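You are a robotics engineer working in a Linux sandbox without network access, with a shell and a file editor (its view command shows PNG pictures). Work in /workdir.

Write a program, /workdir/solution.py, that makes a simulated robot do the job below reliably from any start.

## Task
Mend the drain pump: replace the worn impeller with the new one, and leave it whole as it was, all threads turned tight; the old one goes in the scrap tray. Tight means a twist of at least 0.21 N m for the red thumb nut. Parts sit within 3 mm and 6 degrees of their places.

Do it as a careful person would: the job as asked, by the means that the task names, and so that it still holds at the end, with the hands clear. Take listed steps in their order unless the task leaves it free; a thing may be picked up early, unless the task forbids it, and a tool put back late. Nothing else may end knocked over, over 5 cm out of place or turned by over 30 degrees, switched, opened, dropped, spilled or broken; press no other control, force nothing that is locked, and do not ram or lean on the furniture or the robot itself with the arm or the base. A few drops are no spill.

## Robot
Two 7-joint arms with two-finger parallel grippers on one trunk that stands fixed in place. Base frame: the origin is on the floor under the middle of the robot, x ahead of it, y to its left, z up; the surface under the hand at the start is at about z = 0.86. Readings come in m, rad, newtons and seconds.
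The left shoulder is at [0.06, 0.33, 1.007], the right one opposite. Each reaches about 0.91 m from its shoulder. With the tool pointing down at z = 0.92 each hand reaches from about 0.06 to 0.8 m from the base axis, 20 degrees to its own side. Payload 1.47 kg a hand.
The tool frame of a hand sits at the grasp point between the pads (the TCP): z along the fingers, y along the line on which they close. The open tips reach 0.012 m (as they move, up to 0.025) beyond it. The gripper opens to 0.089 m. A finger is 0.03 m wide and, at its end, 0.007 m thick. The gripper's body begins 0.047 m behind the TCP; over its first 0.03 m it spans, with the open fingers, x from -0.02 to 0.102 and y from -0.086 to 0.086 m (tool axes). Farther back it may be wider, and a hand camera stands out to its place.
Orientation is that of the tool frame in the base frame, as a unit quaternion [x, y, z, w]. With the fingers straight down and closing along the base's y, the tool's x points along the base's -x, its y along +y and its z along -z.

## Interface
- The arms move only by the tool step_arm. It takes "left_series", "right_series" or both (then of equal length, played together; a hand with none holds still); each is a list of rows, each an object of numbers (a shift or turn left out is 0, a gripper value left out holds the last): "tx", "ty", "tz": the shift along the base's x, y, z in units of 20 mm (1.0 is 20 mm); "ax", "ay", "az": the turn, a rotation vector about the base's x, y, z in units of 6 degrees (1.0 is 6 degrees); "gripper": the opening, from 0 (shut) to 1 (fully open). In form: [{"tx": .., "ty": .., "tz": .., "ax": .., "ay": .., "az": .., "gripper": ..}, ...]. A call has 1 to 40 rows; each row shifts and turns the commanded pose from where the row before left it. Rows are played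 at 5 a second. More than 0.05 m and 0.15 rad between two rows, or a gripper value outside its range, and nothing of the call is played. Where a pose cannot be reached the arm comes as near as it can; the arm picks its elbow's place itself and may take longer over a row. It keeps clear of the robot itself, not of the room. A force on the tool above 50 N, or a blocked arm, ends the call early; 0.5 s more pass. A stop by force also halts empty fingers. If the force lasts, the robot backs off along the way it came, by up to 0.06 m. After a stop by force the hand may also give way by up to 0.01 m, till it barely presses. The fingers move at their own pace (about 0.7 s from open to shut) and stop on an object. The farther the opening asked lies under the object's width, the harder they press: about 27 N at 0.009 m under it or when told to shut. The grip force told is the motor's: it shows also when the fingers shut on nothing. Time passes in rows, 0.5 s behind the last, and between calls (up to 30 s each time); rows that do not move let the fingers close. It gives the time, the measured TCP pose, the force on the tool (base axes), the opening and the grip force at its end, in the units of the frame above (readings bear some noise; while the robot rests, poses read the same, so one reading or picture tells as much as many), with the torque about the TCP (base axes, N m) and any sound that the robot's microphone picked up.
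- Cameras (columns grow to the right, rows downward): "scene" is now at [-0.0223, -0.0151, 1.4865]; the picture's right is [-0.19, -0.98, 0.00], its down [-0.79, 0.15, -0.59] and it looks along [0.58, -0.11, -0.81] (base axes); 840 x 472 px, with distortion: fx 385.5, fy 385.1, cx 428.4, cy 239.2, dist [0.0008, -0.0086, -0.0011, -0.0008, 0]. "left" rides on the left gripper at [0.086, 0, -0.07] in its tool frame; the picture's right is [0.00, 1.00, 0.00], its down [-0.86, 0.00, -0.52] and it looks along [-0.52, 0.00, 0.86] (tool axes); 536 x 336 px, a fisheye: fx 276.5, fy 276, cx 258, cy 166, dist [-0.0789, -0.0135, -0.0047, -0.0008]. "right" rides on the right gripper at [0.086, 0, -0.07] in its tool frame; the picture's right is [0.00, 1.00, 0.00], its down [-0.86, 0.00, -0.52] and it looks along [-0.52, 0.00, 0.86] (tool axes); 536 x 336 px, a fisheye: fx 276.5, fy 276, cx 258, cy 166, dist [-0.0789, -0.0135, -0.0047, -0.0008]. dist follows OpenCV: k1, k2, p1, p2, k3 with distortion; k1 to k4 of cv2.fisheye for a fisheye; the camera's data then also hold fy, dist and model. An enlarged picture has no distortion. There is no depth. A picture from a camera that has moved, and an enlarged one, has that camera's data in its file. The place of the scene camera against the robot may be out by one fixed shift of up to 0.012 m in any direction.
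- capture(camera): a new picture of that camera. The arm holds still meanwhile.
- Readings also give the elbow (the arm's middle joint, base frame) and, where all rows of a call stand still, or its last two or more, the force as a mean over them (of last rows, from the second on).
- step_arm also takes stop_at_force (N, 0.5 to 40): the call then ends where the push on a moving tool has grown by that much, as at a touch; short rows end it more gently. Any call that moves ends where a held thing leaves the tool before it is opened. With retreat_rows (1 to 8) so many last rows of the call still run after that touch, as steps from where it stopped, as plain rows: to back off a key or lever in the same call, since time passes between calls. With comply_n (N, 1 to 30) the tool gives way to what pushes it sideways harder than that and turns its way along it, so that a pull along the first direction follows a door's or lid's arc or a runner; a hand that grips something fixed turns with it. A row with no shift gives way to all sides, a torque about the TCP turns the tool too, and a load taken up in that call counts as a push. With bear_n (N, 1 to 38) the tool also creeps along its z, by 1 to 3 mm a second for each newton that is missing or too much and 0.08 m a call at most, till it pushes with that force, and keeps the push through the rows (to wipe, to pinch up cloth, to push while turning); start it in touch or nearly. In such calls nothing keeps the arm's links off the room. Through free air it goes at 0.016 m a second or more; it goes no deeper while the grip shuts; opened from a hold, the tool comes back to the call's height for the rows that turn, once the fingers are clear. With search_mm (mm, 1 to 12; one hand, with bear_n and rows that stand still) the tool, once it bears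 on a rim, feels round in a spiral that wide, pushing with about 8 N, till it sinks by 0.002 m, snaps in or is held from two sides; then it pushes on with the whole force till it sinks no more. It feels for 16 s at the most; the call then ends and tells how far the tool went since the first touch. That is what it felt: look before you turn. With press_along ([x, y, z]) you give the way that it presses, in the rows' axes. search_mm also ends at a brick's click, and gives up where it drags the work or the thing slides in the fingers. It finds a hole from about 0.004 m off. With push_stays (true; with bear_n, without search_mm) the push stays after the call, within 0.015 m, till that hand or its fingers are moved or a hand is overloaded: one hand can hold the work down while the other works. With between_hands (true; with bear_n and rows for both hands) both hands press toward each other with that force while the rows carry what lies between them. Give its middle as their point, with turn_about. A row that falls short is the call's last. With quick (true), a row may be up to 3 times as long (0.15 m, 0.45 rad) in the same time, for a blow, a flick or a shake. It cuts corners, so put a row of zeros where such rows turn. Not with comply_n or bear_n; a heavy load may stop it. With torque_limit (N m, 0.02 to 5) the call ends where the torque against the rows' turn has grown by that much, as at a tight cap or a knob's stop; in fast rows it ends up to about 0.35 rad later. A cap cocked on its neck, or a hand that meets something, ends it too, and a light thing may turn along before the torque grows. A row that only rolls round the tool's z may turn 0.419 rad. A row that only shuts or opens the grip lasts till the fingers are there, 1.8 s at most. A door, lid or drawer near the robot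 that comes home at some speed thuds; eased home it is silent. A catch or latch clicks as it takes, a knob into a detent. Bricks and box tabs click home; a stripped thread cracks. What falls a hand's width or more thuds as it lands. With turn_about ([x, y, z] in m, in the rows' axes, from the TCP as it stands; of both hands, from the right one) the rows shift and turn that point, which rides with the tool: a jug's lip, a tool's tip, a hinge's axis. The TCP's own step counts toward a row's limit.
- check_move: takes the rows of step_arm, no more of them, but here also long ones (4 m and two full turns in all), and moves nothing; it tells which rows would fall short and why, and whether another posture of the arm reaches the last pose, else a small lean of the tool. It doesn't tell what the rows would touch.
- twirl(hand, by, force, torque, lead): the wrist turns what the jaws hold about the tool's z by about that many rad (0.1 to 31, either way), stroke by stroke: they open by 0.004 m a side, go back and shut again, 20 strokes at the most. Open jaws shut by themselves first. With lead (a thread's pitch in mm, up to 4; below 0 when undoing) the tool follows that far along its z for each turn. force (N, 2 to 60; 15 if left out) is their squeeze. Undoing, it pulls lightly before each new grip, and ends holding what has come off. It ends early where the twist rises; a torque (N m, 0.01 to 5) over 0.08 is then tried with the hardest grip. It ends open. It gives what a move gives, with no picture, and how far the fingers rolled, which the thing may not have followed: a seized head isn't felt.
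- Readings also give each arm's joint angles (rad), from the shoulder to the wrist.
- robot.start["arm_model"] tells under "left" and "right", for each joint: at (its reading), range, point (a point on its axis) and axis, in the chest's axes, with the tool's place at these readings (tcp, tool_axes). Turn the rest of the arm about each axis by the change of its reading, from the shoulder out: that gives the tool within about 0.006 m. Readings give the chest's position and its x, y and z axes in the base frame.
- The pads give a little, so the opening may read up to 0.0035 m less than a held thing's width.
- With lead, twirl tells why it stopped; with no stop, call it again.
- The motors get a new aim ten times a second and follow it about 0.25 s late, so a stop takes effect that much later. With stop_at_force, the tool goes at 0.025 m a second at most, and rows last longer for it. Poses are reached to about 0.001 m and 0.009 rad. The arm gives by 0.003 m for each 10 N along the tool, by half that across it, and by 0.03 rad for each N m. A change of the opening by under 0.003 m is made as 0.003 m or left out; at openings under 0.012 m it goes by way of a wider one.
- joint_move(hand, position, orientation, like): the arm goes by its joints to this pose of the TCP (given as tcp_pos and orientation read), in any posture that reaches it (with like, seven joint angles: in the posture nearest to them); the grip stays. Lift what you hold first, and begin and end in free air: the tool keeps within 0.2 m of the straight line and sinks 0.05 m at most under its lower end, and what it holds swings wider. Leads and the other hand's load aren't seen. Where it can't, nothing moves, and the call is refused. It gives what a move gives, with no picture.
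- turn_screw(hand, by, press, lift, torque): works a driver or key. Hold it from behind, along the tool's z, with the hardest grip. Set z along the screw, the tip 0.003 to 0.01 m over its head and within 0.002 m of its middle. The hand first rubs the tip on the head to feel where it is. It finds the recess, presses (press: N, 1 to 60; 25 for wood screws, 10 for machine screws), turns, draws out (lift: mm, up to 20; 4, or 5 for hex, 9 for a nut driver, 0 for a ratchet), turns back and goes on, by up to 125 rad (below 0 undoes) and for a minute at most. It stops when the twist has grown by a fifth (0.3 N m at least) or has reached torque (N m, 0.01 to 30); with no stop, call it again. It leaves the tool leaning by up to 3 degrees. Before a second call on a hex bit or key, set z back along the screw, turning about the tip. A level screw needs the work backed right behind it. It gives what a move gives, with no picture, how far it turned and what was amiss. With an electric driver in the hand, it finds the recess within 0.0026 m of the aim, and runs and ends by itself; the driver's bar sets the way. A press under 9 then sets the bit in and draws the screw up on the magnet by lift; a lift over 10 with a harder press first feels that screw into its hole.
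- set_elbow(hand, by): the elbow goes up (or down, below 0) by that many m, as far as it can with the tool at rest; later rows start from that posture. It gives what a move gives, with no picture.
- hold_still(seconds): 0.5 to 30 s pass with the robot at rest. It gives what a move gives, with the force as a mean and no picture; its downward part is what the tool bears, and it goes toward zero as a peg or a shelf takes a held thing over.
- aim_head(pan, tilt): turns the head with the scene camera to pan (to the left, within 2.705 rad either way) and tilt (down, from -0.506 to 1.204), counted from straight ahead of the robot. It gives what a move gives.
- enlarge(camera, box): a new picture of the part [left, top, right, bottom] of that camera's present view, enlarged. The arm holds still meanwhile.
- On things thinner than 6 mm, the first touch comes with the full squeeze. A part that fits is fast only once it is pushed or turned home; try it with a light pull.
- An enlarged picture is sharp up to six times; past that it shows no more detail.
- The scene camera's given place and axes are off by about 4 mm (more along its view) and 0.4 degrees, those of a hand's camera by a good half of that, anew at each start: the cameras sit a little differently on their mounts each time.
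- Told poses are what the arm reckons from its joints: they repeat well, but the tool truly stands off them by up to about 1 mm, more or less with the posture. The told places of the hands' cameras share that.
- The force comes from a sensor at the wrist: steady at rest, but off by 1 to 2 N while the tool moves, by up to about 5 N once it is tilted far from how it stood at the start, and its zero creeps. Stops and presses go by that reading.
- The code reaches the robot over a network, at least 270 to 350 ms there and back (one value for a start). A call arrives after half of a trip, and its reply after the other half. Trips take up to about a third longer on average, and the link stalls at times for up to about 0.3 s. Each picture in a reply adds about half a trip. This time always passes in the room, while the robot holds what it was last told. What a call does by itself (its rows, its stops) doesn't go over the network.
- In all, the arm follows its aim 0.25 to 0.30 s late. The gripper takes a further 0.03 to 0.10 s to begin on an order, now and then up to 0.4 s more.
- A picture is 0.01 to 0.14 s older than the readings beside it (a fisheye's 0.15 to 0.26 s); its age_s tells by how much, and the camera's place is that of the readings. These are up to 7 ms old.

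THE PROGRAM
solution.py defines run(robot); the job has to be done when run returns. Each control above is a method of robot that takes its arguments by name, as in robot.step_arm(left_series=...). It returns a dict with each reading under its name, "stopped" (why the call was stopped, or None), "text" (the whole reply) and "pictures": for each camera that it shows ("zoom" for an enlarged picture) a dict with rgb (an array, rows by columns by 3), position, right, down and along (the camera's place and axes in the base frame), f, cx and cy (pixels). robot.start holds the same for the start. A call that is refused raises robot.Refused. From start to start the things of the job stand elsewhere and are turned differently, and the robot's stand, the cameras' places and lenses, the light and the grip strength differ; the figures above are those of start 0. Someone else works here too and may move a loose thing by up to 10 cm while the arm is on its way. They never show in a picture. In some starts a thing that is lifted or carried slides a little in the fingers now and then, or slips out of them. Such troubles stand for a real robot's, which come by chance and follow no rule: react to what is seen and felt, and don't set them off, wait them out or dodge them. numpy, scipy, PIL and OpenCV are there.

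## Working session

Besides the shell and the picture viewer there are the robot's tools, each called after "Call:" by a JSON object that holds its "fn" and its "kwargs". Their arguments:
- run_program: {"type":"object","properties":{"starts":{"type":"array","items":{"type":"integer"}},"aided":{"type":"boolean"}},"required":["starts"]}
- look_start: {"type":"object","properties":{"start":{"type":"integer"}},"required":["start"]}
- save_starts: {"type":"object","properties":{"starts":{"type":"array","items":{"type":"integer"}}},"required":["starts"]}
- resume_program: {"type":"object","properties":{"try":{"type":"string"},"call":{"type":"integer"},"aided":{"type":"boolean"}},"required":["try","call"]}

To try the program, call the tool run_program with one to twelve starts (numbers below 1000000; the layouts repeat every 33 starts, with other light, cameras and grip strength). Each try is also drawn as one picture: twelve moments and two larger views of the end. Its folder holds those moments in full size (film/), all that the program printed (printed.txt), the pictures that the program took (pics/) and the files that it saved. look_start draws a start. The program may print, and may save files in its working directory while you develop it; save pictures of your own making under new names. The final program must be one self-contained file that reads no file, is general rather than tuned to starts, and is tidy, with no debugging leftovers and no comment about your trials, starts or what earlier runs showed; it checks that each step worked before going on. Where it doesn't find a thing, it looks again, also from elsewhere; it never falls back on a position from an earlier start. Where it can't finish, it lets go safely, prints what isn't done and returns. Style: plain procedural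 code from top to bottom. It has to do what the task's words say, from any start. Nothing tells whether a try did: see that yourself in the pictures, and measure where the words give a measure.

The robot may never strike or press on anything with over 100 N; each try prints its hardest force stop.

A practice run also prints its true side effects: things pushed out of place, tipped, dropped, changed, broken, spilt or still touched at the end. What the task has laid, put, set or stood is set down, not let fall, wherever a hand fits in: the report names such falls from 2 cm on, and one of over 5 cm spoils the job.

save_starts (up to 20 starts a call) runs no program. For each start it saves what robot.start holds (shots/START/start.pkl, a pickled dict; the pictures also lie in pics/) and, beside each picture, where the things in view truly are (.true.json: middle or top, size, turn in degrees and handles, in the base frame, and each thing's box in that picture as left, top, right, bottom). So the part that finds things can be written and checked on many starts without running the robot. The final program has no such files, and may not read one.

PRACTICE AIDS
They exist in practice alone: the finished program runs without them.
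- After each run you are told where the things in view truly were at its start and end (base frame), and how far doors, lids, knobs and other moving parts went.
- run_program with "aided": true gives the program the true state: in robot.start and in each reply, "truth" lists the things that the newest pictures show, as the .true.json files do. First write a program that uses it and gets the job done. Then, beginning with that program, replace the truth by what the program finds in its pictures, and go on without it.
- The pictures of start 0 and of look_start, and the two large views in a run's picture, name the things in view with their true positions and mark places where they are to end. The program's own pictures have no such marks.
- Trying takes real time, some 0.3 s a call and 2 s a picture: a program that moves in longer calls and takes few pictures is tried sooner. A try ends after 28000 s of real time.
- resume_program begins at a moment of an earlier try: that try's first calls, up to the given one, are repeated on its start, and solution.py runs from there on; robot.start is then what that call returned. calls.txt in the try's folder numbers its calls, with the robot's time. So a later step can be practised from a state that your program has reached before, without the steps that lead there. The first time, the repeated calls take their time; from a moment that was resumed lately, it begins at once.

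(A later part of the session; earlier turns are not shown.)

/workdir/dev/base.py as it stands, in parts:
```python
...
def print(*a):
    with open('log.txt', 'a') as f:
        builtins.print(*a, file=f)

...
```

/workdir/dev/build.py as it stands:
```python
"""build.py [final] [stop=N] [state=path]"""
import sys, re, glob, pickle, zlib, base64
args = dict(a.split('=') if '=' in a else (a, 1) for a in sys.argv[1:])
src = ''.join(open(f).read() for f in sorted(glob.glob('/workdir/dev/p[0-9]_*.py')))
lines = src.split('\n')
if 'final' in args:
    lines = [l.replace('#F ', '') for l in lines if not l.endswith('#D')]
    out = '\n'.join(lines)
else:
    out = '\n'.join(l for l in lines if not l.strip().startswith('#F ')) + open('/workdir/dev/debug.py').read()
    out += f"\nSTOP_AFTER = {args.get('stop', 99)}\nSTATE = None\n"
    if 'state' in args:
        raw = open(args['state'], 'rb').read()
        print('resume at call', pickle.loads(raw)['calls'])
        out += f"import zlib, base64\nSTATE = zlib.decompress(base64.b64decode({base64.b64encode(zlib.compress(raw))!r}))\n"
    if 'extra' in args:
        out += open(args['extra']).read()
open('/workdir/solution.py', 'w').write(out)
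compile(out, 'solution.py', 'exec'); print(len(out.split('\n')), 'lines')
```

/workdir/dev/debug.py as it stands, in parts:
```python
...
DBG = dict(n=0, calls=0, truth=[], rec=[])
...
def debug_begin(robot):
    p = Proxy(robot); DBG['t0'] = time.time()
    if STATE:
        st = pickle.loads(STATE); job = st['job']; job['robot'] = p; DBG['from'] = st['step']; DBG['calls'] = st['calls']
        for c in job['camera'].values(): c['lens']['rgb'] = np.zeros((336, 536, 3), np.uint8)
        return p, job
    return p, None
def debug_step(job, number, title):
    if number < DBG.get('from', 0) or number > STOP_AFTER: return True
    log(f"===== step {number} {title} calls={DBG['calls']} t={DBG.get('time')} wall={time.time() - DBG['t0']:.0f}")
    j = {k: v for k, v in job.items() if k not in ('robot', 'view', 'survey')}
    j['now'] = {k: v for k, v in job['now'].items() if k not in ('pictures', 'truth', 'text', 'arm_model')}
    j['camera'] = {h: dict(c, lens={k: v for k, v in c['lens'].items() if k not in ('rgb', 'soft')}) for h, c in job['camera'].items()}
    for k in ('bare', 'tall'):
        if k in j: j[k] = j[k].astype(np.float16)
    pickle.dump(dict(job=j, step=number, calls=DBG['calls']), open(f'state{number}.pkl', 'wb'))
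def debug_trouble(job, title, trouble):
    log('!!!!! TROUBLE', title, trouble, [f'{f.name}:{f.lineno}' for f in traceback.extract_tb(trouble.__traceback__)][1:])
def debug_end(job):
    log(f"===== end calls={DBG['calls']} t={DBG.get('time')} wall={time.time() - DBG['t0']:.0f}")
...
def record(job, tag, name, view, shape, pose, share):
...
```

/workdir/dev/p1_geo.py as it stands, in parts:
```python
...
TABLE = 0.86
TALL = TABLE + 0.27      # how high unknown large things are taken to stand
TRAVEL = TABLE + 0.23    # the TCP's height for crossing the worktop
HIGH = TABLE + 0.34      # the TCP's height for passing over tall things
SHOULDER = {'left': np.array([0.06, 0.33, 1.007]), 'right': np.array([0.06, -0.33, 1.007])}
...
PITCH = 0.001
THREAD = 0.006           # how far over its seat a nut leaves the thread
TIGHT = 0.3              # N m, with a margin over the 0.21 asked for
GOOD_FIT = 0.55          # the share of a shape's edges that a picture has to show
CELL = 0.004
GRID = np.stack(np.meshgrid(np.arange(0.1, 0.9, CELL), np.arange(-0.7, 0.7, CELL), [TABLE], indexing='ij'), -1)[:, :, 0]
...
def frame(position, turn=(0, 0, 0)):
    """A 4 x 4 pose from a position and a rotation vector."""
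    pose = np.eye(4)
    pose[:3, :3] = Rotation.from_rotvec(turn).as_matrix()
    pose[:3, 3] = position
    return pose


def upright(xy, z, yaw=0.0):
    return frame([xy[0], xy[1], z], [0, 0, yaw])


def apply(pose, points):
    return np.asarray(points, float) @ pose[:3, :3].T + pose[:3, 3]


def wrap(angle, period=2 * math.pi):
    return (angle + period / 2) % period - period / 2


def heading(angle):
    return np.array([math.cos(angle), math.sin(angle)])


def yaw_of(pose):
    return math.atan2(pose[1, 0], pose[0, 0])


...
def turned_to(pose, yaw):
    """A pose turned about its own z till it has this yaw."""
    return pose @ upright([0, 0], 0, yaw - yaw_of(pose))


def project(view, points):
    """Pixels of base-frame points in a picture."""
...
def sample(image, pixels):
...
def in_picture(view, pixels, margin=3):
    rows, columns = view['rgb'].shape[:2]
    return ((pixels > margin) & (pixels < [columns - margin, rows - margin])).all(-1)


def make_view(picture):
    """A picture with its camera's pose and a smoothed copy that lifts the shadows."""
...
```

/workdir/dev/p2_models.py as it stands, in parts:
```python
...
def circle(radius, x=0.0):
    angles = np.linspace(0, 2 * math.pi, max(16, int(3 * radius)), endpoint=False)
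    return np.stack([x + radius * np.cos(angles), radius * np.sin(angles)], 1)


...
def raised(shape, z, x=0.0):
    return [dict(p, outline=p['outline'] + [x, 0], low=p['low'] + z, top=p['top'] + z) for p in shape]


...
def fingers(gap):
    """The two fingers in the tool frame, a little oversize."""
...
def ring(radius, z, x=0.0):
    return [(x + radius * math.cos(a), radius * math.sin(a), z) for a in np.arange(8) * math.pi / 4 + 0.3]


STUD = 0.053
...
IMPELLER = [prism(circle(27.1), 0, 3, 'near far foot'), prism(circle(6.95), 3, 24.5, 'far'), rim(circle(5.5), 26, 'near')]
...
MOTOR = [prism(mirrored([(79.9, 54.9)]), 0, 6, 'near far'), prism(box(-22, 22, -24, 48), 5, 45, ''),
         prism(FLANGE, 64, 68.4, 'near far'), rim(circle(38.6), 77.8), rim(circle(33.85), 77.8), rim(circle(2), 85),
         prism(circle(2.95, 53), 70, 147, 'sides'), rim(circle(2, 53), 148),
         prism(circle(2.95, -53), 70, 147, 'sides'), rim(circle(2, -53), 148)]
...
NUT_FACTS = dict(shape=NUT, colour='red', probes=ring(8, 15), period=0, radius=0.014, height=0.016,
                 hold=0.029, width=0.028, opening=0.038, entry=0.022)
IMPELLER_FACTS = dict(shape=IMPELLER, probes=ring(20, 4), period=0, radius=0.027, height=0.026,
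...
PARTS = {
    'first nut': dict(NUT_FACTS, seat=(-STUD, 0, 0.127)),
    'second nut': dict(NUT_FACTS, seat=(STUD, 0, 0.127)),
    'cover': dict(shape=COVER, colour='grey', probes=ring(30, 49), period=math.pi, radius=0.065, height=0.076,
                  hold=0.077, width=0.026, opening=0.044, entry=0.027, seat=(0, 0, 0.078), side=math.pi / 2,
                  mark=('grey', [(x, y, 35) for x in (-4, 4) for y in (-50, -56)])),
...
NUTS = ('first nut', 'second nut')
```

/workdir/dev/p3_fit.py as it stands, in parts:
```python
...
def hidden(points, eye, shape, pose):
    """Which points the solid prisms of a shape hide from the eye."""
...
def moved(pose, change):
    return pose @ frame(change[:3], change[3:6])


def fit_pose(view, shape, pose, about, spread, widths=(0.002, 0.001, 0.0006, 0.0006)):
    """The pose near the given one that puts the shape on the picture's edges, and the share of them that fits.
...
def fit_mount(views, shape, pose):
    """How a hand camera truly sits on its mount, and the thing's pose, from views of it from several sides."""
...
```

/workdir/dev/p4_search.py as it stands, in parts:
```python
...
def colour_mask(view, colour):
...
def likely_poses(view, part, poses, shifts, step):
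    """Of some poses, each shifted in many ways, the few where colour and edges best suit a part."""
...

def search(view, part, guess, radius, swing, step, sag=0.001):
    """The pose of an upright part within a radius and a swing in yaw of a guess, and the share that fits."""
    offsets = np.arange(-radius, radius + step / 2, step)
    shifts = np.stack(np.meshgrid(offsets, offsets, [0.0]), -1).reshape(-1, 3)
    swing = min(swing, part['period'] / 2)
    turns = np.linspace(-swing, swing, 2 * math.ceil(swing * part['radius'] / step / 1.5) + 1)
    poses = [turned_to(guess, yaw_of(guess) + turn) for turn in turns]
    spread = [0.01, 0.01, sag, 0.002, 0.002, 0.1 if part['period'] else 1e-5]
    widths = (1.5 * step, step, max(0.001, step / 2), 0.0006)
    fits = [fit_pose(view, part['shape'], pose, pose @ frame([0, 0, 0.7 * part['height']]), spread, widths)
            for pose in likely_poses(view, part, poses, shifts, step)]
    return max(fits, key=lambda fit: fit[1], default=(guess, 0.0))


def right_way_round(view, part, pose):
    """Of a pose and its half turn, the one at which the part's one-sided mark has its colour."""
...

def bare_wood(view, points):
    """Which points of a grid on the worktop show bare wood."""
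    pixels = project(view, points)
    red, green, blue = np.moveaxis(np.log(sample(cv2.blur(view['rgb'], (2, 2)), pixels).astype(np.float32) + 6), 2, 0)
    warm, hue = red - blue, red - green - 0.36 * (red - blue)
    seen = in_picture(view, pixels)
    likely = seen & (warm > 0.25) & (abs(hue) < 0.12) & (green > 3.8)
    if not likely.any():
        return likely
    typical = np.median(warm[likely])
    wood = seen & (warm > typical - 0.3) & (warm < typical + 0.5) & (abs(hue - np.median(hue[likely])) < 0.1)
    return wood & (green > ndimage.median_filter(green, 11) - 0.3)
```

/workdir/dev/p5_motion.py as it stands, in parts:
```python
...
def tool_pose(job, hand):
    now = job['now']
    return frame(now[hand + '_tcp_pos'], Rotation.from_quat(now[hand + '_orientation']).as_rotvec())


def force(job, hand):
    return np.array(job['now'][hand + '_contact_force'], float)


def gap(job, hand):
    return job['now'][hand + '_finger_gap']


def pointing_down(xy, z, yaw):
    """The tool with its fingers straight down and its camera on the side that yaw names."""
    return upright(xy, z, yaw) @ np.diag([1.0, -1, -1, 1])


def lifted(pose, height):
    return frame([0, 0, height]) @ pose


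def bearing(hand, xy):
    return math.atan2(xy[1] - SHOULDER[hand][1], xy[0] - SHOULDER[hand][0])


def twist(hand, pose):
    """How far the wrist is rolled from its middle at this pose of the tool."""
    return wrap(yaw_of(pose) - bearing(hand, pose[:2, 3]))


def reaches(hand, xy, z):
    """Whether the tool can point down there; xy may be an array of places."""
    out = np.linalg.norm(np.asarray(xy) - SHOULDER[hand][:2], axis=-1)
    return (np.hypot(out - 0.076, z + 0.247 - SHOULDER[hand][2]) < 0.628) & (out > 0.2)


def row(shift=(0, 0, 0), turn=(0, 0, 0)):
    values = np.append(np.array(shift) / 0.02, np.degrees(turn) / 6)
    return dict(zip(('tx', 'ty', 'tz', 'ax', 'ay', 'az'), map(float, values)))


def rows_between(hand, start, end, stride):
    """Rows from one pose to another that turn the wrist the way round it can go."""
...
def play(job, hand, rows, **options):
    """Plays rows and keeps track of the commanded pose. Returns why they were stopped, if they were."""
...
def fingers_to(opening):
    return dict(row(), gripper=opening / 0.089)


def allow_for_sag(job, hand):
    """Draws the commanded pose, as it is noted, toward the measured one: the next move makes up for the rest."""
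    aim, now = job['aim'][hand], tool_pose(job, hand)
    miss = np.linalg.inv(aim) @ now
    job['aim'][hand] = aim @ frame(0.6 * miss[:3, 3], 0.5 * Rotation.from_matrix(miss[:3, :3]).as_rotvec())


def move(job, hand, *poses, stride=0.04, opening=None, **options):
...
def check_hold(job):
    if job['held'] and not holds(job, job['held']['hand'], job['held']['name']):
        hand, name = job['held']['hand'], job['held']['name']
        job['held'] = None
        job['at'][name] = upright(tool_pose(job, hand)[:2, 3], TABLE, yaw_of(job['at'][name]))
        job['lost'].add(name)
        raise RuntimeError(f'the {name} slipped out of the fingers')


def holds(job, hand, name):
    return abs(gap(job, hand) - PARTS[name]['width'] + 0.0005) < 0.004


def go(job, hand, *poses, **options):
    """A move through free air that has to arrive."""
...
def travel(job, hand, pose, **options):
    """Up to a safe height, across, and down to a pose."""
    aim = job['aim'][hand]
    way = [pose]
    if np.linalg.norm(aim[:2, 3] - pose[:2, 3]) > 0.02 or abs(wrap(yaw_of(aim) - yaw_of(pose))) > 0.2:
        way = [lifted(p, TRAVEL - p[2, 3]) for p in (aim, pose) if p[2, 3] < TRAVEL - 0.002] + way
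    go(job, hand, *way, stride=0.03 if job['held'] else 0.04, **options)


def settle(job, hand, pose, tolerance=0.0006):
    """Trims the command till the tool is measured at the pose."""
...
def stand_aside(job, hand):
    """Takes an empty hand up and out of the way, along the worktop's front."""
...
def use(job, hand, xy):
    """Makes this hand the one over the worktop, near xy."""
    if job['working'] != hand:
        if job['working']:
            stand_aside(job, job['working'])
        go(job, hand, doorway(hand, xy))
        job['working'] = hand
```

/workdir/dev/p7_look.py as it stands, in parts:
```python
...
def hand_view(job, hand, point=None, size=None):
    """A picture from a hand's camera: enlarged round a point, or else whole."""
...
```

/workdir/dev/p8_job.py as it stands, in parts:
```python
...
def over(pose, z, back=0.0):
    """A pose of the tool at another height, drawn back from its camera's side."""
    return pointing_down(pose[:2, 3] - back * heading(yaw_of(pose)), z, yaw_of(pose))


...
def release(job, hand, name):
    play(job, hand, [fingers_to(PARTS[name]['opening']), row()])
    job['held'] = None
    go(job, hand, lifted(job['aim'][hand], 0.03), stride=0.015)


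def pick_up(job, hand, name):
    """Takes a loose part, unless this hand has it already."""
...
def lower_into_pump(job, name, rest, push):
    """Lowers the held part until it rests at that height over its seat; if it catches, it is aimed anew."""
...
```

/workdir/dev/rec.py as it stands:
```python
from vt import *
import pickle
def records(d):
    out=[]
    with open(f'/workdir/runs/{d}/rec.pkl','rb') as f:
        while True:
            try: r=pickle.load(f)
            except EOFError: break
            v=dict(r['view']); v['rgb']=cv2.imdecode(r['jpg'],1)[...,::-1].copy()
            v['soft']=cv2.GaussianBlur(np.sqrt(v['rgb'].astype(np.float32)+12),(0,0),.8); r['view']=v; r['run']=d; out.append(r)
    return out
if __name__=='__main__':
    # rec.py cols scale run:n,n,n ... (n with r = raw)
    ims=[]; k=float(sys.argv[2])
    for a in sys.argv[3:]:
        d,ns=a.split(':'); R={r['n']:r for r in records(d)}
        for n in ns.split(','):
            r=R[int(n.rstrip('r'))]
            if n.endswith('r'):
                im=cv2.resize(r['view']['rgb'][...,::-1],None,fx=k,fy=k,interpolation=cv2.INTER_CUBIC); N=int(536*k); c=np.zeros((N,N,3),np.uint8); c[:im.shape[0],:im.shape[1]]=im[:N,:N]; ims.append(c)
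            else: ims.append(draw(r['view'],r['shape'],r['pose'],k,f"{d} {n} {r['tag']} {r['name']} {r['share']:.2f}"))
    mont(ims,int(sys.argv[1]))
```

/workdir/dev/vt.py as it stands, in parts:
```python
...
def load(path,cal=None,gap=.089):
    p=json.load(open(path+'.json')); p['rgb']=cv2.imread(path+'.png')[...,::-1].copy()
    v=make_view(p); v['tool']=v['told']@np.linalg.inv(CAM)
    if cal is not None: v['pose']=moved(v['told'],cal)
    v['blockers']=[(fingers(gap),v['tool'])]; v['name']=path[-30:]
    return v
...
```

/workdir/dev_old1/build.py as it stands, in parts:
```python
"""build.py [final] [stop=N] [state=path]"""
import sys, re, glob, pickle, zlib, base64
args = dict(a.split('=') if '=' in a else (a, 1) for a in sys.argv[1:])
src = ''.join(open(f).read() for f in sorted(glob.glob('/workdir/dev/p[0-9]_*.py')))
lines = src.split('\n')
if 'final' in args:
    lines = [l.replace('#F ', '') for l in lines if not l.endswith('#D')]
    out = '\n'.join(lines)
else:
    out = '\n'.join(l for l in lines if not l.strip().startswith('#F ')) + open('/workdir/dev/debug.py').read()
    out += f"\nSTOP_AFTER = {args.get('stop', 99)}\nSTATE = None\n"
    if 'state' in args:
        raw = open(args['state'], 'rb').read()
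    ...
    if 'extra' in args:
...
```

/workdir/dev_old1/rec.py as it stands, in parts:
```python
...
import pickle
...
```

```bash
cd /workdir/dev; python - <<'EOF'
from rec import *
for d in ('021_start4','021_start0','021_start30','021_start25'):
    for r in records(d):
        if r['n'] in (4,38,41,43,46,49,52,58) and r['name']=='pump':
            print(d[-2:], r['n'], [(t['name'][:8], t['centre'][2], t['foot_top_z'], t.get('tilt')) for t in r['truth'] if t['name'] in ('pump cover','lint strainer','new impeller') and t['centre'][2]>.9 and t['centre'][2]<1.0])
EOF
awk '/step 8 /,/step 9 /' ../runs/021_start30/log.txt | tail -12 | cut -c1-200
```

```text
t4 4 [('pump cov', 0.976, [0.938, 1.014], 0)]
t4 38 [('new impe', 0.943, [0.93, 0.956], 0), ('lint str', 0.953, [0.93, 0.976], 0)]
t4 43 [('new impe', 0.943, [0.93, 0.956], 0), ('pump cov', 0.978, [0.94, 1.016], 0)]
t4 46 [('new impe', 0.943, [0.93, 0.956], 0), ('pump cov', 0.978, [0.94, 1.016], 0)]
t4 49 [('new impe', 0.943, [0.93, 0.956], 0), ('pump cov', 0.977, [0.937, 1.016], 1)]
t0 4 [('pump cov', 0.976, [0.938, 1.014], 0)]
t0 38 [('new impe', 0.943, [0.93, 0.956], 0), ('lint str', 0.953, [0.93, 0.976], 0)]
t0 43 [('new impe', 0.943, [0.93, 0.956], 0), ('pump cov', 0.976, [0.938, 1.014], 0)]
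t0 46 [('new impe', 0.943, [0.93, 0.956], 0), ('pump cov', 0.977, [0.937, 1.017], 1)]
30 4 [('pump cov', 0.976, [0.938, 1.014], 0)]
30 38 [('new impe', 0.943, [0.93, 0.956], 0), ('lint str', 0.953, [0.93, 0.976], 0)]
30 43 [('new impe', 0.943, [0.93, 0.956], 0), ('pump cov', 0.977, [0.937, 1.016], 1)]
30 46 [('new impe', 0.943, [0.93, 0.956], 0), ('pump cov', 0.977, [0.937, 1.018], 2)]
25 4 [('pump cov', 0.976, [0.938, 1.014], 0)]
25 41 [('new impe', 0.943, [0.93, 0.956], 0), ('lint str', 0.953, [0.93, 0.976], 0)]
25 49 [('new impe', 0.943, [0.93, 0.956], 0), ('pump cov', 0.976, [0.938, 1.014], 0)]
25 52 [('new impe', 0.943, [0.93, 0.956], 0), ('pump cov', 0.977, [0.937, 1.016], 1)]
25 58 [('new impe', 0.943, [0.93, 0.956], 0), ('pump cov', 0.976, [0.938, 1.014], 0)]
  [199] t=465 r n=2 p=[396.4, -68.7, 937.2] yaw=38.2 e=[0.2, -0.2, 0.0] F=[0.1, 0.1, -0.4] T=[0.03, -0.02, -0.02] g=26.0  
  [200] t=467 r n=3 p=[396.3, -68.7, 957.1] yaw=38.2 e=[0.1, -0.2, -0.1] F=[-0.1, -0.2, -1.2] T=[0.03, -0.03, -0.01] g=26.0  
  [201] t=470 r n=12 p=[390.4, -262.8, 1097.2] yaw=44.7 e=[0.3, -1.2, 0.2] F=[-0.1, -0.1, -1.4] T=[0.01, -0.03, -0.01] g=26.0  
  <38> glance pump share=0.70 at=[410.9, -239.9, 859.9] yaw=-45.0 tilt=0.0 err=[-0.0, 0.2, -0.1] dyaw=-0.0 truetilt=0
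  <39> hold cover share=0.86 at=[389.7, -261.9, 1019.6] yaw=-45.3 tilt=0.5 err=[0.5, -0.1, -0.3] dyaw=-0.3 truetilt=0
  <40> slid cover share=0.87 at=[389.7, -261.9, 1019.6] yaw=-45.3 tilt=0.5 err=[0.5, -0.1, -0.3] dyaw=-0.3 truetilt=0
  [204] t=476 r n=5 p=[410.5, -239.9, 1044.7] yaw=45.0 e=[-0.3, 0.1, -0.5] F=[-0.2, -0.1, -1.0] T=[0.01, -0.02, -0.01] g=26.0 {'stop_at_force': 8} 
  [205] t=481 r n=18 p=[411.2, -239.4, 1016.1] yaw=45.0 e=[0.0, 0.0, 0.0] F=[-0.4, -0.3, -1.1] T=[0.01, -0.01, -0.02] g=26.0 {'stop_at_force': 7} stopped in row 18 (right hand): the force on the tool 
lowered cover 0 0.9
  [206] t=482 r n=2 p=[411.4, -239.3, 1016.4] yaw=45.0 e=[0.2, 0.1, 0.3] F=[0.0, 0.0, -0.2] T=[0.0, 0.0, 0.0] g=44.4  
  [207] t=484 r n=3 p=[410.5, -239.1, 1046.4] yaw=45.0 e=[-0.7, 0.3, 0.3] F=[0.0, -0.4, -0.5] T=[0.05, 0.0, -0.01] g=44.4  
===== step 9 screw on the first nut calls=207 t=483.5 wall=807
```

```bash
cd /workdir; cat > tmp/x1.py <<'EOF'

def run(robot):
    robot, job = debug_begin(robot)
    def show(title):
        t = robot.capture(camera='right')['truth']; r = job['now']
        print(title, np.round(np.array(r['right_tcp_pos']) * 1000, 1), r['right_contact_force'], [(x['name'][:6], x['centre'], x['foot_top_z'], x['yaw']) for x in t if x['name'] in ('drain pump motor', 'pump cover')])
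    name = 'cover'
    pick_up(job, 'right', name)
    lower_into_pump(job, name, 0.0, 7)
    show('lowered')
    for n in (5, 12, 20):
        play(job, 'right', [row()] * 4, bear_n=n); show(f'press {n}')
    play(job, 'right', [row()] * 2, bear_n=6); show('press 6')
    for radius in (0.0008, 0.0014):
        pts = [np.zeros(2)] + [radius * heading(a) for a in np.arange(9) * math.pi / 4] + [np.zeros(2)]
        play(job, 'right', [row([*(b - a), 0]) for a, b in zip(pts, pts[1:]) for _ in [0]], bear_n=6); show(f'wiggle {radius}')
    release(job, 'right', name); show('released')
    p = job['aim']['right']
    go(job, 'right', over(p, TRAVEL, 0.06))
    hand_view(job, 'right', apply(job['at']['pump'], [0, 0, 0.1]), 0.15)
EOF
python dev/build.py state=runs/021_start4/state8.pkl extra=tmp/x1.py
```

```text
resume at call 168
1361 lines
```

Call:
{"fn": "resume_program", "kwargs": {"try": "021_start4", "call": 168, "aided": true}}

```text
start 4: the program ran to its end; ended at 468 s after 34 calls; force stops 0; side effects: none; picture: runs/025_start4/film.png
truly, at the start (base frame, m): drain pump motor middle [0.386, -0.179, 0.934], turned -77.0 degrees; new impeller middle [0.308, 0.022, 0.877], turned 84.0 degrees; pump cover middle [0.375, -0.181, 0.976], turned -77.0 degrees; red thumb nut middle [0.374, -0.127, 0.995], turned -77.0 degrees; red thumb nut middle [0.397, -0.231, 0.995], turned -77.0 degrees; drain scrap top [0.435, 0.06, 0.864], turned 90.0 degrees; scrap tray middle [0.435, 0.06, 0.866], turned 90.0 degrees; spares dish middle [0.308, 0.022, 0.866], turned 84.0 degrees; silver bangle middle [0.55, 0.09, 0.864], turned 90.0 degrees; button back middle [0.529, -0.021, 0.862], turned 90.0 degrees; button back middle [0.518, -0.066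, 0.862], turned 90.0 degrees; folded glasses middle [0.55, 0.23, 0.881], turned -100.0 degrees; cloth button shell middle [0.588, -0.002, 0.862], turned 90.0 degrees; cloth button shell middle [0.572, -0.048, 0.862], turned 90.0 degrees; button press ram middle [0.73, -0.12, 1.123], slid to -0.0 (shut 0.0, open 0.092); button back middle [0.547, -0.099, 0.862], turned 90.0 degrees
truly, at the end (base frame, m): drain pump motor middle [0.385, -0.179, 0.934], turned -78.0 degrees; new impeller middle [0.385, -0.179, 0.943], turned 104.0 degrees; pump cover middle [0.375, -0.181, 0.976], turned -78.0 degrees; red thumb nut middle [0.261, -0.092, 0.868], turned 19.0 degrees; red thumb nut middle [0.659, -0.285, 0.868], turned -175.0 degrees; worn impeller middle [0.435, 0.06, 0.877], turned -129.0 degrees; drain scrap top [0.435, 0.06, 0.864], turned 90.0 degrees; button back middle [0.526, -0.156, 0.862], turned 90.0 degrees; spares dish middle [0.308, 0.022, 0.866], turned 84.0 degrees; button back middle [0.518, -0.066, 0.862], turned 90.0 degrees; button back middle [0.547, -0.099, 0.862], turned 90.0 degrees; cloth button shell middle [0.581, -0.133, 0.862], turned 90.0 degrees; button back middle [0.529, -0.021, 0.862], turned 90.0 degrees; empty bobbin middle [0.59, -0.25, 0.866], turned 90.0 degrees; scrap tray middle [0.435, 0.06, 0.866], turned 90.0 degrees; empty bobbin middle [0.59, -0.285, 0.866], turned 90.0 degrees
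truly, parts that move: button press ram slides from 0 (shut) to 92 (open) mm: -0 at the start, -0 to -0 on the way, -0 at the end; bobbin winder power switch turns from 0 (shut) to 50 (open) degrees: -0 at the start, -0 to -0 on the way, -0 at the end; winder spindle turns from 0 (shut) to 360 (open) degrees: -0 at the start, -0 to -0 on the way, -0 at the end; ultrasonic cleaner start button slides from 0 (shut) to 3 (open) mm: -0 at the start, -0 to -0 on the way, -0 at the end; ironing press dial turns from 0 (shut) to 150 (open) degrees: 0 at the start, 0 to 0 on the way, 0 at the end
lowered [ 385.4 -178.2 1015.4] [0.2, 0.2, -0.7] [('drain ', [0.385, -0.179, 0.934], [0.86, 1.008], -78.0), ('pump c', [0.375, -0.181, 0.977], [0.937, 1.016], -78.0)]
press 5 [ 385.3 -178.2 1015.4] [-1.9, -0.5, 4.5] [('drain ', [0.385, -0.179, 0.934], [0.86, 1.008], -78.0), ('pump c', [0.375, -0.181, 0.977], [0.937, 1.016], -78.0)]
press 12 [ 385.3 -178.1 1015.3] [-4.8, -2.0, 12.0] [('drain ', [0.385, -0.179, 0.934], [0.86, 1.008], -78.0), ('pump c', [0.375, -0.181, 0.977], [0.937, 1.016], -77.0)]
press 20 [ 385.3 -178.2 1015.3] [-7.7, -3.8, 19.1] [('drain ', [0.385, -0.179, 0.934], [0.86, 1.008], -78.0), ('pump c', [0.375, -0.181, 0.977], [0.937, 1.016], -77.0)]
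press 6 [ 385.3 -178.2 1015.3] [0.0, -0.8, 5.6] [('drain ', [0.385, -0.179, 0.934], [0.86, 1.008], -78.0), ('pump c', [0.375, -0.181, 0.977], [0.937, 1.016], -77.0)]
wiggle 0.0008 [ 385.4 -178.2 1015.3] [-2.2, -0.6, 6.2] [('drain ', [0.385, -0.179, 0.934], [0.86, 1.008], -78.0), ('pump c', [0.375, -0.181, 0.977], [0.937, 1.016], -77.0)]
wiggle 0.0014 [ 385.6 -179.1 1014.1] [0.1, -1.7, 4.4] [('drain ', [0.385, -0.179, 0.934], [0.86, 1.008], -78.0), ('pump c', [0.375, -0.181, 0.976], [0.938, 1.014], -78.0)]
released [ 385.5 -179.  1041.6] [0.0, 0.7, -0.3] [('drain ', [0.385, -0.179, 0.934], [0.86, 1.008], -78.0), ('pump c', [0.375, -0.181, 0.976], [0.938, 1.014], -78.0)]
```

```bash
cd /workdir; cat > dev/p6_space.py <<'EOF'


# ---------------------------------------------------------------- room on the worktop

def map_worktop(job, view):
    """From a scene picture: each cell's distance from all that is not bare worktop, from clutter and from tall things."""
    wood, brightness = wood_colour(view, GRID)
    wood &= brightness > ndimage.median_filter(brightness, 11) - 0.3
    if not wood.any():
        raise RuntimeError('the worktop is not to be seen')
    labels = ndimage.label(wood)[0]
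    wood = labels == np.bincount(labels[wood]).argmax()
    labels = ndimage.label(~wood, np.ones((3, 3)))[0]
    wood |= np.bincount(labels.ravel())[labels] < 3
    widths = wood.sum(1)
    job['front'] = GRID[widths > 0.4 * widths.max(), 0, 0].min()
    on_top = GRID[..., 0] > job['front'] + 0.025
    known = hidden(GRID.reshape(-1, 3), view['pose'][:3, 3], pump_part(job)['shape'], job['at']['pump'])
    known = ndimage.binary_dilation(known.reshape(wood.shape), iterations=4)
    for name in loose_things(job):
        known |= np.linalg.norm(GRID[..., :2] - job['at'][name][:2, 3], axis=2) < 0.08
    clutter = ~wood & on_top & ~known
    job['bare'] = distances_from(~(wood & on_top))
    job['clutter'] = distances_from(clutter)
    job['tall'] = distances_from(ndimage.binary_opening(clutter, np.ones((9, 9))))


def distances_from(cells):
    return ndimage.distance_transform_edt(~cells) * CELL if cells.any() else np.ones(cells.shape)


def on_map(chart, xy):
    cells = np.round((np.asarray(xy) - GRID[0, 0, :2]) / CELL).astype(int)
    cells = np.clip(cells, 0, np.array(chart.shape) - 1)
    return chart[cells[..., 0], cells[..., 1]]


def loose_things(job):
    """The known things that lie about: not the pump, nor what is in it, in a hand or lost."""
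    held = job['held']['name'] if job['held'] else None
    return [name for name in job['at'] if name not in ('pump', held, *job['fitted'], *job['lost'])]


def obstacles(job):
    """The known things as upright cylinders: middle, radius and top."""
    pump = job['at']['pump']
    discs = [(pump[:2, 3], 0.062, TABLE + 0.154)]
    for side in (-1, 1):
        discs.append((apply(pump, [side * STUD, 0, 0])[:2], 0.004, TABLE + 0.148))
        discs += [(apply(pump, [side * 0.055, y, 0])[:2], 0.035, TABLE + 0.006) for y in (-0.03, 0.03)]
    for name in loose_things(job):
        discs.append((job['at'][name][:2, 3], PARTS[name]['radius'], job['at'][name][2, 3] + PARTS[name]['height']))
    return discs


def clearance(job, xy, z, yaws, opening):
    """For each place and yaw, how far the gripper keeps from things, other than those that it stands right over."""
    half = opening / 2
    x, y, height = np.array([(x, side * y, z + height) for side in (-1, 1) for x, y, height in (
        (-0.016, half + 0.01, -0.025), (0.016, half + 0.01, -0.025), (0, half + 0.01, -0.025),
        (-0.016, half + 0.036, 0.012), (0.016, half + 0.036, 0.012), (0, half + 0.036, 0.012),
        (-0.035, 0.065, 0.045), (0.035, 0.065, 0.045), (-0.04, 0.02, 0.045),
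        (0.06, 0.025, 0.045), (0.08, 0.025, 0.045), (0.104, 0.022, 0.045))]).T
    cos, sin = np.cos(yaws)[:, None], np.sin(yaws)[:, None]
    xy = np.asarray(xy)[..., None, None, :]
    points = xy + np.stack([cos * x - sin * y, sin * x + cos * y], -1)
    room = np.where(height < TALL, on_map(job['tall'], points) - 0.01, 1.0)
    room = np.where(height < TABLE + 0.055, np.minimum(room, on_map(job['clutter'], points) + 0.004), room)
    for middle, radius, top in obstacles(job):
        apart = np.maximum(np.linalg.norm(points - middle, axis=-1) - radius, 2 * (height - top))
        room = np.where(np.linalg.norm(xy - middle, axis=-1) > radius, np.minimum(room, apart), room)
    return room.min(-1)


def choose_yaw(job, hand, xy, z, opening, prefer, period=0.0):
    """The hand's yaw with room for the gripper that is nearest the one preferred, in steps of a period."""
    yaws = prefer + np.arange(-math.pi, math.pi - 1e-6, period or math.pi / 18)
    yaws = yaws[abs(wrap(yaws - bearing(hand, xy))) < 2.2]
    room = clearance(job, xy, z, yaws, opening)
    if room.max() < 0:
        raise RuntimeError('there is no room for the gripper')
    return yaws[(np.minimum(room, 0.018) - 0.002 * abs(yaws - prefer)).argmax()]


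def free_arc(job, name):
    """The widest range of yaws through which the right hand can roll at a nut."""
    seat = seat_of(job, name)[:3, 3]
    yaws = bearing('right', seat) + np.linspace(-2.3, 2.3, 47)
    room = clearance(job, seat[:2], seat[2] + PARTS[name]['hold'], yaws, PARTS[name]['opening'])
    labels = ndimage.label(room > min(0.012, np.median(room) - 1e-4))[0]
    arc = yaws[labels == np.bincount(labels[labels > 0]).argmax()]
    if len(arc) < 6 or np.median(room) < -0.005:
        raise RuntimeError('there is no room to turn the nut')
    return arc[0], arc[-1]


def carry_height(name):
    """The TCP's height at which a part in the hand clears the studs."""
    return max(TRAVEL, TABLE + 0.17 + PARTS[name]['hold'])


def footprint(name):
    """The radius of bare worktop that a part and the fingers round it need."""
    return min(max(PARTS[name]['radius'], 0.028), 0.05)


def hand_for(job, name):
    return 'right' if reaches('right', job['at'][name][:2, 3], TRAVEL + 0.01) else 'left'


def room_for(job, name, places):
    """At each place, how much room a part and the gripper would have. Impellers are laid down for the other hand."""
    part = PARTS[name]
    room = on_map(job['bare'], places) - footprint(name)
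    for middle, radius, top in obstacles(job):
        own = part['radius'] if top > TABLE + 0.02 else footprint(name)
        room = np.minimum(room, np.linalg.norm(places - middle, axis=1) - radius - own)
    for hand in SHOULDER if 'impeller' in name else ['right']:
        yaws = bearing(hand, job['at']['pump'][:2, 3]) + np.linspace(-1.6, 1.6, 9)
        room = np.minimum(room, clearance(job, places, TABLE + part['hold'], yaws, part['opening']).max(1) + 0.004)
        room[~reaches(hand, places, carry_height(name) + 0.01)] = -1
    return room


def choose_spot(job, name):
    """A bare place for a part near the pump that leaves places for the parts still to come out."""
    later = []
    if 'worn impeller' in job['fitted']:
        later = [other for other in NUTS + ('cover', 'strainer') if other in job['fitted']]
        later += ['worn impeller'] * ('left' in (hand_for(job, 'tray'), hand_for(job, 'new impeller')))
    places = GRID[::2, ::2, :2].reshape(-1, 2)
    places = places[on_map(job['bare'], places) > 0.025]
    cost = np.linalg.norm(places - job['at']['pump'][:2, 3], axis=1) + 2 * np.maximum(0, job['front'] + 0.1 - places[:, 0])
    rooms = {other: room_for(job, other, places) for other in [name] + later}
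    chance = np.random.default_rng(0)
    for names in (sorted(rooms, key=lambda other: -PARTS[other]['radius']), [name]):
        for margin in (0.03, 0.024, 0.018, 0.013, 0.009, 0.006, 0.003):
            for trial in range(100):
                spots = {}
                for part in names:
                    free = rooms[part] > margin
                    for other, spot in spots.items():
                        apart = max(PARTS[part]['radius'], 0.028) + max(PARTS[other]['radius'], 0.028)
                        free &= np.linalg.norm(places - spot, axis=1) > apart + margin
                    if not free.any():
                        break
                    spots[part] = places[free][(cost + places @ chance.normal(0, trial / 20, 2))[free].argmin()]
                else:
                    log('spots', margin, trial, {n: np.round(p, 3).tolist() for n, p in spots.items()})  #D
                    job['plan'] = spots  #D
                    return spots[name]
    raise RuntimeError(f'there is no free place for the {name}')
EOF
python - <<'EOF'
def sub(f, a, b):
    s = open(f).read(); assert s.count(a) == 1, (f, a, s.count(a)); open(f, 'w').write(s.replace(a, b))
s = open('dev/p4_search.py').read()
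s = s[:s.index('def bare_wood')] + '''def wood_colour(view, points):
    """Which points on the worktop show the colour of its wood, and how bright they are."""
    pixels = project(view, points)
    red, green, blue = np.moveaxis(np.log(sample(cv2.blur(view['rgb'], (2, 2)), pixels).astype(np.float32) + 6), -1, 0)
    warm, hue = red - blue, red - green - 0.36 * (red - blue)
    seen = in_picture(view, pixels)
    likely = seen & (warm > 0.25) & (abs(hue) < 0.12) & (green > 3.8)
    if not likely.any():
        return likely, green
    typical = np.median(warm[likely])
    return seen & (warm > typical - 0.3) & (warm < typical + 0.5) & (abs(hue - np.median(hue[likely])) < 0.1), green
'''
open('dev/p4_search.py', 'w').write(s)
sub('dev/p4_search.py', "def search(view, part, guess, radius, swing, step, sag=0.001):", "def search(view, part, guess, radius, swing, step, sag, taken=()):")
sub('dev/p4_search.py', '''    swing = min(swing, part['period'] / 2)
''', '''    for place in taken:
        shifts = shifts[np.linalg.norm(guess[:2, 3] + shifts[:, :2] - place, axis=1) > 0.015]
    swing = min(swing, part['period'] / 2)
''')
sub('dev/p4_search.py', '''"""The pose of an upright part within a radius and a swing in yaw of a guess, and the share that fits."""''',
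 '''"""The pose of an upright part within a radius and a swing in yaw of a guess, and the share that fits.

    sag tells how far its height may be off, and taken where other parts stand.
    """''')
sub('dev/p2_models.py', "hold=0.029, width=0.028, opening=0.038, entry=0.022)", "hold=0.027, width=0.028, opening=0.038, entry=0.022, side=math.pi / 2)")
sub('dev/p5_motion.py', '''        way = [lifted(p, TRAVEL - p[2, 3]) for p in (aim, pose) if p[2, 3] < TRAVEL - 0.002] + way''',
 '''        height = carry_height(job['held']['name']) if job['held'] else TRAVEL
        way = [lifted(p, height - p[2, 3]) for p in (aim, pose) if p[2, 3] < height - 0.002] + way''')
sub('dev/p5_motion.py', '''        job['lost'].add(name)
''', '''        job['fitted'].pop(name, None)
        job['lost'].add(name)
''')
sub('dev/p1_geo.py', "TIGHT = 0.3              # N m, with a margin over the 0.21 asked for", "TIGHT = 0.21             # N m\nSEATED = 0.0025          # the height over its seat up to which a part counts as in its place")
EOF
cat > dev/p7_look.py <<'EOF'


# ---------------------------------------------------------------- looking

def seat_of(job, name, height=0.0):
    return job['at']['pump'] @ frame(np.add(PARTS[name]['seat'], [0, 0, height]))


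def pump_part(job, without=None):
    """How the pump looks with the parts that are now in it."""
    fitted = {name: height for name, height in job['fitted'].items() if name != without}
    shape = list(MOTOR)
    for name, height in fitted.items():
        x, _, z = PARTS[name]['seat']
        if 'cover' not in job['fitted'] or name == 'cover' or name in NUTS:
            shape += raised(IMPELLER if 'impeller' in name else PARTS[name]['shape'], z + height, x)
    part = dict(PARTS['pump'], shape=shape)
    if all(name in fitted for name in NUTS):
        part.update(colour='red', probes=ring(8, 142, -1000 * STUD) + ring(8, 142, 1000 * STUD))
    return part


def part_of(job, name):
    return pump_part(job) if name == 'pump' else PARTS[name]


def hand_view(job, hand, point=None, size=None):
    """A picture from a hand's camera: enlarged round a point, or else whole."""
    robot, camera = job['robot'], job['camera'][hand]
    if point is None:
        view = make_view(robot.capture(camera=hand)['pictures'][hand])
    else:
        lens = dict(camera['lens'], pose=tool_pose(job, hand) @ camera['mount'])
        middle = project(lens, point)
        half = min(167, lens['f'] * size / 2 / np.linalg.norm(point - lens['pose'][:3, 3]))
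        left, top = np.clip(middle - half, 0, np.array(lens['rgb'].shape[1::-1]) - 2 * half)
        corners = [int(left), int(top), int(left + 2 * half), int(top + 2 * half)]
        view = make_view(robot.enlarge(camera=hand, box=corners)['pictures']['zoom'])
    view['tool'] = view['told'] @ np.linalg.inv(camera['mount'])
    view['pose'] = moved(view['told'], camera['error'])
    view['blockers'] = [(fingers(gap(job, hand)), view['tool'])]
    if job['held']:
        view['blockers'].append((PARTS[job['held']['name']]['shape'], view['tool'] @ job['held']['grip']))
    return view


def scene_view(job):
    view = make_view(job['robot'].capture(camera='scene')['pictures']['scene'])
    view['pose'] = frame(job['scene shift']) @ view['told']
    return view


def support(view, name, pose):
    """The height that a part stands at: on the worktop, or on the floor of the dish or the tray."""
    around = apply(pose, np.array(ring(1000 * PARTS[name]['radius'] + 7, 0)) / 1000)
    pixels = project(view, around)
    coloured = sample(colour_mask(view, 'red') + colour_mask(view, 'blue'), pixels).mean() > 0.45
    return TABLE + 0.004 * (coloured and name not in ('pump', 'tray'))


def other_parts(job, name):
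    return [job['at'][other][:2, 3] for other in loose_things(job) if other not in (name, 'tray') and name != 'tray']


def glance(job, hand, name, radius=0.025):
    """Looks from where the hand is for a thing near its known place, and notes its pose if it is there."""
    part, guess = part_of(job, name), job['at'][name]
    middle = [0, 0, 0.7 * part['height']]
    view = hand_view(job, hand, apply(guess, middle), 2 * part['radius'] + 1.5 * radius + 0.01)
    swing = 0.15 if name in ('pump', 'cover') else math.pi
    sag = 0.001 if job['camera'][hand]['error'].any() else 0.004
    pose, share = search(view, part, guess, radius, swing, 0.0015 if radius < 0.03 else 0.002, sag, other_parts(job, name))
    if share > 0.4 and abs(support(view, name, pose) - guess[2, 3]) > 0.003:
        guess = upright(pose[:2, 3], support(view, name, pose), yaw_of(pose))
        pose, share = search(view, part, guess, 0.006, swing, 0.0015, sag)
    record(job, 'glance', name, view, part['shape'], pose, share)  #D
    if share < GOOD_FIT:
        return False
    job['at'][name] = frame((apply(pose, middle) - apply(guess, middle)) * [1, 1, 0]) @ turned_to(guess, yaw_of(pose))
    job['view'] = view
    return True


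def scan(job, view, name, middle, radius, step):
    """Searches a wide picture for a thing, and notes its pose if it is there."""
    part, guess = part_of(job, name), job['at'].get(name, upright(middle, TABLE + 0.004 * ('impeller' in name))).copy()
    guess[:2, 3] = middle
    pose, share = search(view, part, guess, radius, math.pi, step, 0.002, other_parts(job, name))
    record(job, 'scan', name, view, part['shape'], pose, share)  #D
    if share < GOOD_FIT:
        return False
    pose = right_way_round(view, part, pose)
    guess[:3, 3] = *pose[:2, 3], guess[2, 3] if name == 'pump' else support(view, name, pose)
    job['at'][name] = turned_to(guess, yaw_of(pose))
    return True


def hunt(job, hand, name):
    """Finds a thing that is not where it was: from several sides with the hand's camera, then with the head's."""
    middle = job['at'][name][:2, 3]
    home = bearing(hand, middle)
    use(job, hand, middle)
    for turn, back in ((0, 0.03), (2.0, 0.03), (-2.0, 0.03), (1.0, -0.08), (-1.0, -0.08)):
        places = middle - back * heading(home + turn) - np.arange(0, 0.3, 0.02)[:, None] * heading(home)
        places = places[reaches(hand, places, TRAVEL + 0.05) & (on_map(job['tall'], places) > 0.07)]
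        if len(places):
            travel(job, hand, pointing_down(places[0], TRAVEL + 0.05, home + turn))
            if scan(job, hand_view(job, hand, np.append(middle, TABLE + 0.02), 0.45), name, middle, 0.2, 0.003):
                return
    if not job['held']:
        stand_aside(job, hand)
        if scan(job, scene_view(job), name, (0.5, 0), 0.45, 0.004):
            return
    raise RuntimeError(f'the {name} is not to be found')


def survey(job):
    """Finds the pump, the tray and the new impeller with the head's camera, and maps the worktop."""
    wanted = ['pump', 'tray', 'new impeller']
    for pan, tilt in (job['head'], (0, 0.85), (-0.35, 0.85), (0.35, 0.85)):
        job['robot'].aim_head(pan=pan, tilt=tilt)
        view = scene_view(job)
        wanted = [name for name in wanted if not scan(job, view, name, (0.5, 0), 0.42, 0.004)]
        if not wanted:
            map_worktop(job, view)
            return view
    raise RuntimeError('not found: ' + ', '.join(wanted))


def calibrate(job):
    """Measures how the right hand's camera sits, from views of the whole pump."""
    hand = 'right'
    for _ in range(3):
        use(job, hand, job['at']['pump'][:2, 3])
        views = []
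        for turn, back in ((0, 0.03), (-1.9, 0.0), (-0.9, 0.04), (0.9, 0.0), (1.9, 0.03)):
            middle = job['at']['pump'][:2, 3]
            yaw = bearing(hand, middle) + turn
            travel(job, hand, pointing_down(middle - back * heading(yaw), TRAVEL, yaw), opening=0.06)
            if turn:
                views.append(hand_view(job, hand, apply(job['at']['pump'], [0, 0, 0.11]), 0.17))
            elif glance(job, hand, 'pump', 0.04):
                views.append(job['view'])
            else:
                hunt(job, hand, 'pump')
                break
        else:
            error, pose, share = fit_mount(views, pump_part(job)['shape'], job['at']['pump'])
            log('mount', np.round(error * 1000, 2), np.round(pose[:3, 3], 4), np.round(pose[:2, 2], 4), share)  #D
            for view in views: record(job, 'mount', 'pump', view, pump_part(job)['shape'], pose, share)  #D
            if share > 0.65:
                job['camera'][hand]['error'], job['at']['pump'] = error, pose
                return
    raise RuntimeError('the pump could not be measured')


def find(job, hand, name, viewpoint, opening=None):
    """Takes the hand to the pose that viewpoint gives for a thing, and finds the thing's exact pose from there."""
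    for _ in range(4):
        before = job['at'][name]
        use(job, hand, before[:2, 3])
        pose = viewpoint()
        if not reaches(hand, pose[:2, 3], pose[2, 3] - 0.015):
            raise RuntimeError(f'the {name} is out of reach')
        travel(job, hand, pose, opening=opening)
        if not glance(job, hand, name):
            hunt(job, hand, name)
        elif np.linalg.norm(job['at'][name][:2, 3] - before[:2, 3]) < 0.02:
            return
    raise RuntimeError(f'the {name} is not where it seems to be')


def inspect(job, name):
    """Looks at a part in the pump, from other sides if need be. Returns its height over its seat, if it is seen."""
    part = PARTS[name]
    for turn in (0, -1.0, 1.0):
        find(job, 'right', 'pump', lambda: over(seat_of(job, name), TRAVEL - 0.015, yaw_of(job['at']['pump']) + part['side'] + turn, 0.01),
             part['opening'])
        view = dict(job['view'], blockers=job['view']['blockers'] + [(pump_part(job, name)['shape'], job['at']['pump'])])
        shape = IMPELLER if 'impeller' in name else part['shape']
        poses = [seat_of(job, name, height) for height in np.arange(0, part['entry'], 0.003)]
        pose, share = max((fit_pose(view, shape, p, p, [0.0003, 0.0003, 0.002, 0.005, 0.005, 0.005]) for p in poses),
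                          key=lambda fit: fit[1])
        record(job, 'inspect', name, view, shape, pose, share)  #D
        if share > 0.6:
            height = (np.linalg.inv(seat_of(job, name)) @ pose)[2, 3]
            log('height', name, round(height * 1000, 1))  #D
            if abs(height - job['fitted'][name]) > 0.0015:
                job['fitted'][name] = max(0.0, height)
            return height
    return None


def is_bare(job, hand, xy, radius):
    """Whether the hand's camera shows bare worktop round xy. What it shows instead goes on the map."""
    view = hand_view(job, hand)
    near = np.linalg.norm(GRID[..., :2] - xy, axis=2) < 0.13
    seen = in_picture(view, project(view, GRID[near]))
    known = [(PARTS[name]['shape'], job['at'][name]) for name in loose_things(job)]
    for shape, pose in view['blockers'] + known + [(pump_part(job)['shape'], job['at']['pump'])]:
        seen &= ~hidden(GRID[near], view['pose'][:3, 3], shape, pose)
    covered = np.zeros(near.shape, bool)
    covered[near] = seen & ~wood_colour(view, GRID[near])[0]
    room = distances_from(ndimage.binary_opening(covered, np.ones((5, 5))))
    log('bare', round(float(on_map(room, xy)), 3), round(float(on_map(job['bare'], xy)), 3), radius)  #D
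    if on_map(room, xy) > radius - 0.005:
        return True
    job['bare'] = np.minimum(job['bare'], room)
    return False


def measure_hold(job):
    """Measures how the held part sits in the fingers, in which it may have turned or slid."""
    held = job['held']
    part, hand = PARTS[held['name']], held['hand']
    point = apply(tool_pose(job, hand) @ held['grip'], [0, 0, 0.5 * part['height']])
    view = hand_view(job, hand, point, 2 * part['radius'] + 0.035)
    view['blockers'] = view['blockers'][:1]
    pads, before = view['tool'] @ frame([0, 0, 0.018]), view['tool'] @ held['grip']
    turned = [before @ upright([0, 0], 0, spin) for spin in ((0, -0.07, 0.07, -0.14, 0.14, -0.21, 0.21) if part['period'] else [0])]
    spin = 0.04 if part['period'] else 1e-5
    firm, loose = [0.002, 0.002, 0.0005, 0.003, 0.003, spin], [0.003, 0.002, 0.003, 0.01, 0.1, spin]
    pose, share = max((fit_pose(view, part['shape'], p, pads, firm, (0.003, 0.002, 0.001, 0.0006)) for p in turned),
                      key=lambda fit: fit[1])
    record(job, 'hold', held['name'], view, part['shape'], pose, share)  #D
    fits = [fit_pose(view, part['shape'], pose, pads, loose)]
    if fits[0][1] < 0.75:
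        poses = [pads @ frame([0, 0, 0], [0, pitch, 0]) @ np.linalg.inv(pads) @ p
                 for pitch in np.linspace(-0.45, 0.45, 19) for p in turned]
        shifts = np.array([[x, 0, z] for x in np.arange(-8, 9) for z in np.arange(-4, 14)]) / 1000 @ pads[:3, :3].T
        fits += [fit_pose(view, part['shape'], p, pads, loose) for p in likely_poses(view, part, poses, shifts, 0.0015)]
    slid, slid_share = max(fits, key=lambda fit: fit[1])
    if slid_share > share + 0.04:
        pose, share = slid, slid_share
        record(job, 'slid', held['name'], view, part['shape'], slid, slid_share)  #D
    if share > 0.45:
        held['grip'] = np.linalg.inv(view['tool']) @ pose
EOF
cat > dev/p8_job.py <<'EOF'


# ---------------------------------------------------------------- taking and placing

def grasp_pose(job, hand, name):
    """Where the tool takes hold of a part, in the pump or outside it."""
    part = PARTS[name]
    at = seat_of(job, name, job['fitted'][name]) if name in job['fitted'] else job['at'][name]
    xy, z = apply(at, [0, 0, part['hold'] - 0.018])[:2], at[2, 3] + part['hold']
    if name in job['fitted'] or name == 'cover':
        prefer = yaw_of(at) + part['side']
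    else:
        prefer = yaw_of(at) + job['sides'].get(name, bearing(hand, xy) - yaw_of(at))
    return pointing_down(xy, z, choose_yaw(job, hand, xy, z, part['opening'], prefer))


def reach_down(job, hand, pose, opening):
    """Lowers open fingers round a part, feeling the last of the way."""
    travel(job, hand, lifted(pose, 0.024), opening=opening)
    if move(job, hand, pose, stride=0.005, stop_at_force=6):
        if tool_pose(job, hand)[2, 3] > pose[2, 3] + 0.0025:
            raise RuntimeError('the fingers met something on their way down')
        pose = lifted(pose, 0.002)
    settle(job, hand, pose)


def close_on(job, hand, name, at):
    play(job, hand, [fingers_to(PARTS[name]['width'] - 0.011), row()])
    if not holds(job, hand, name):
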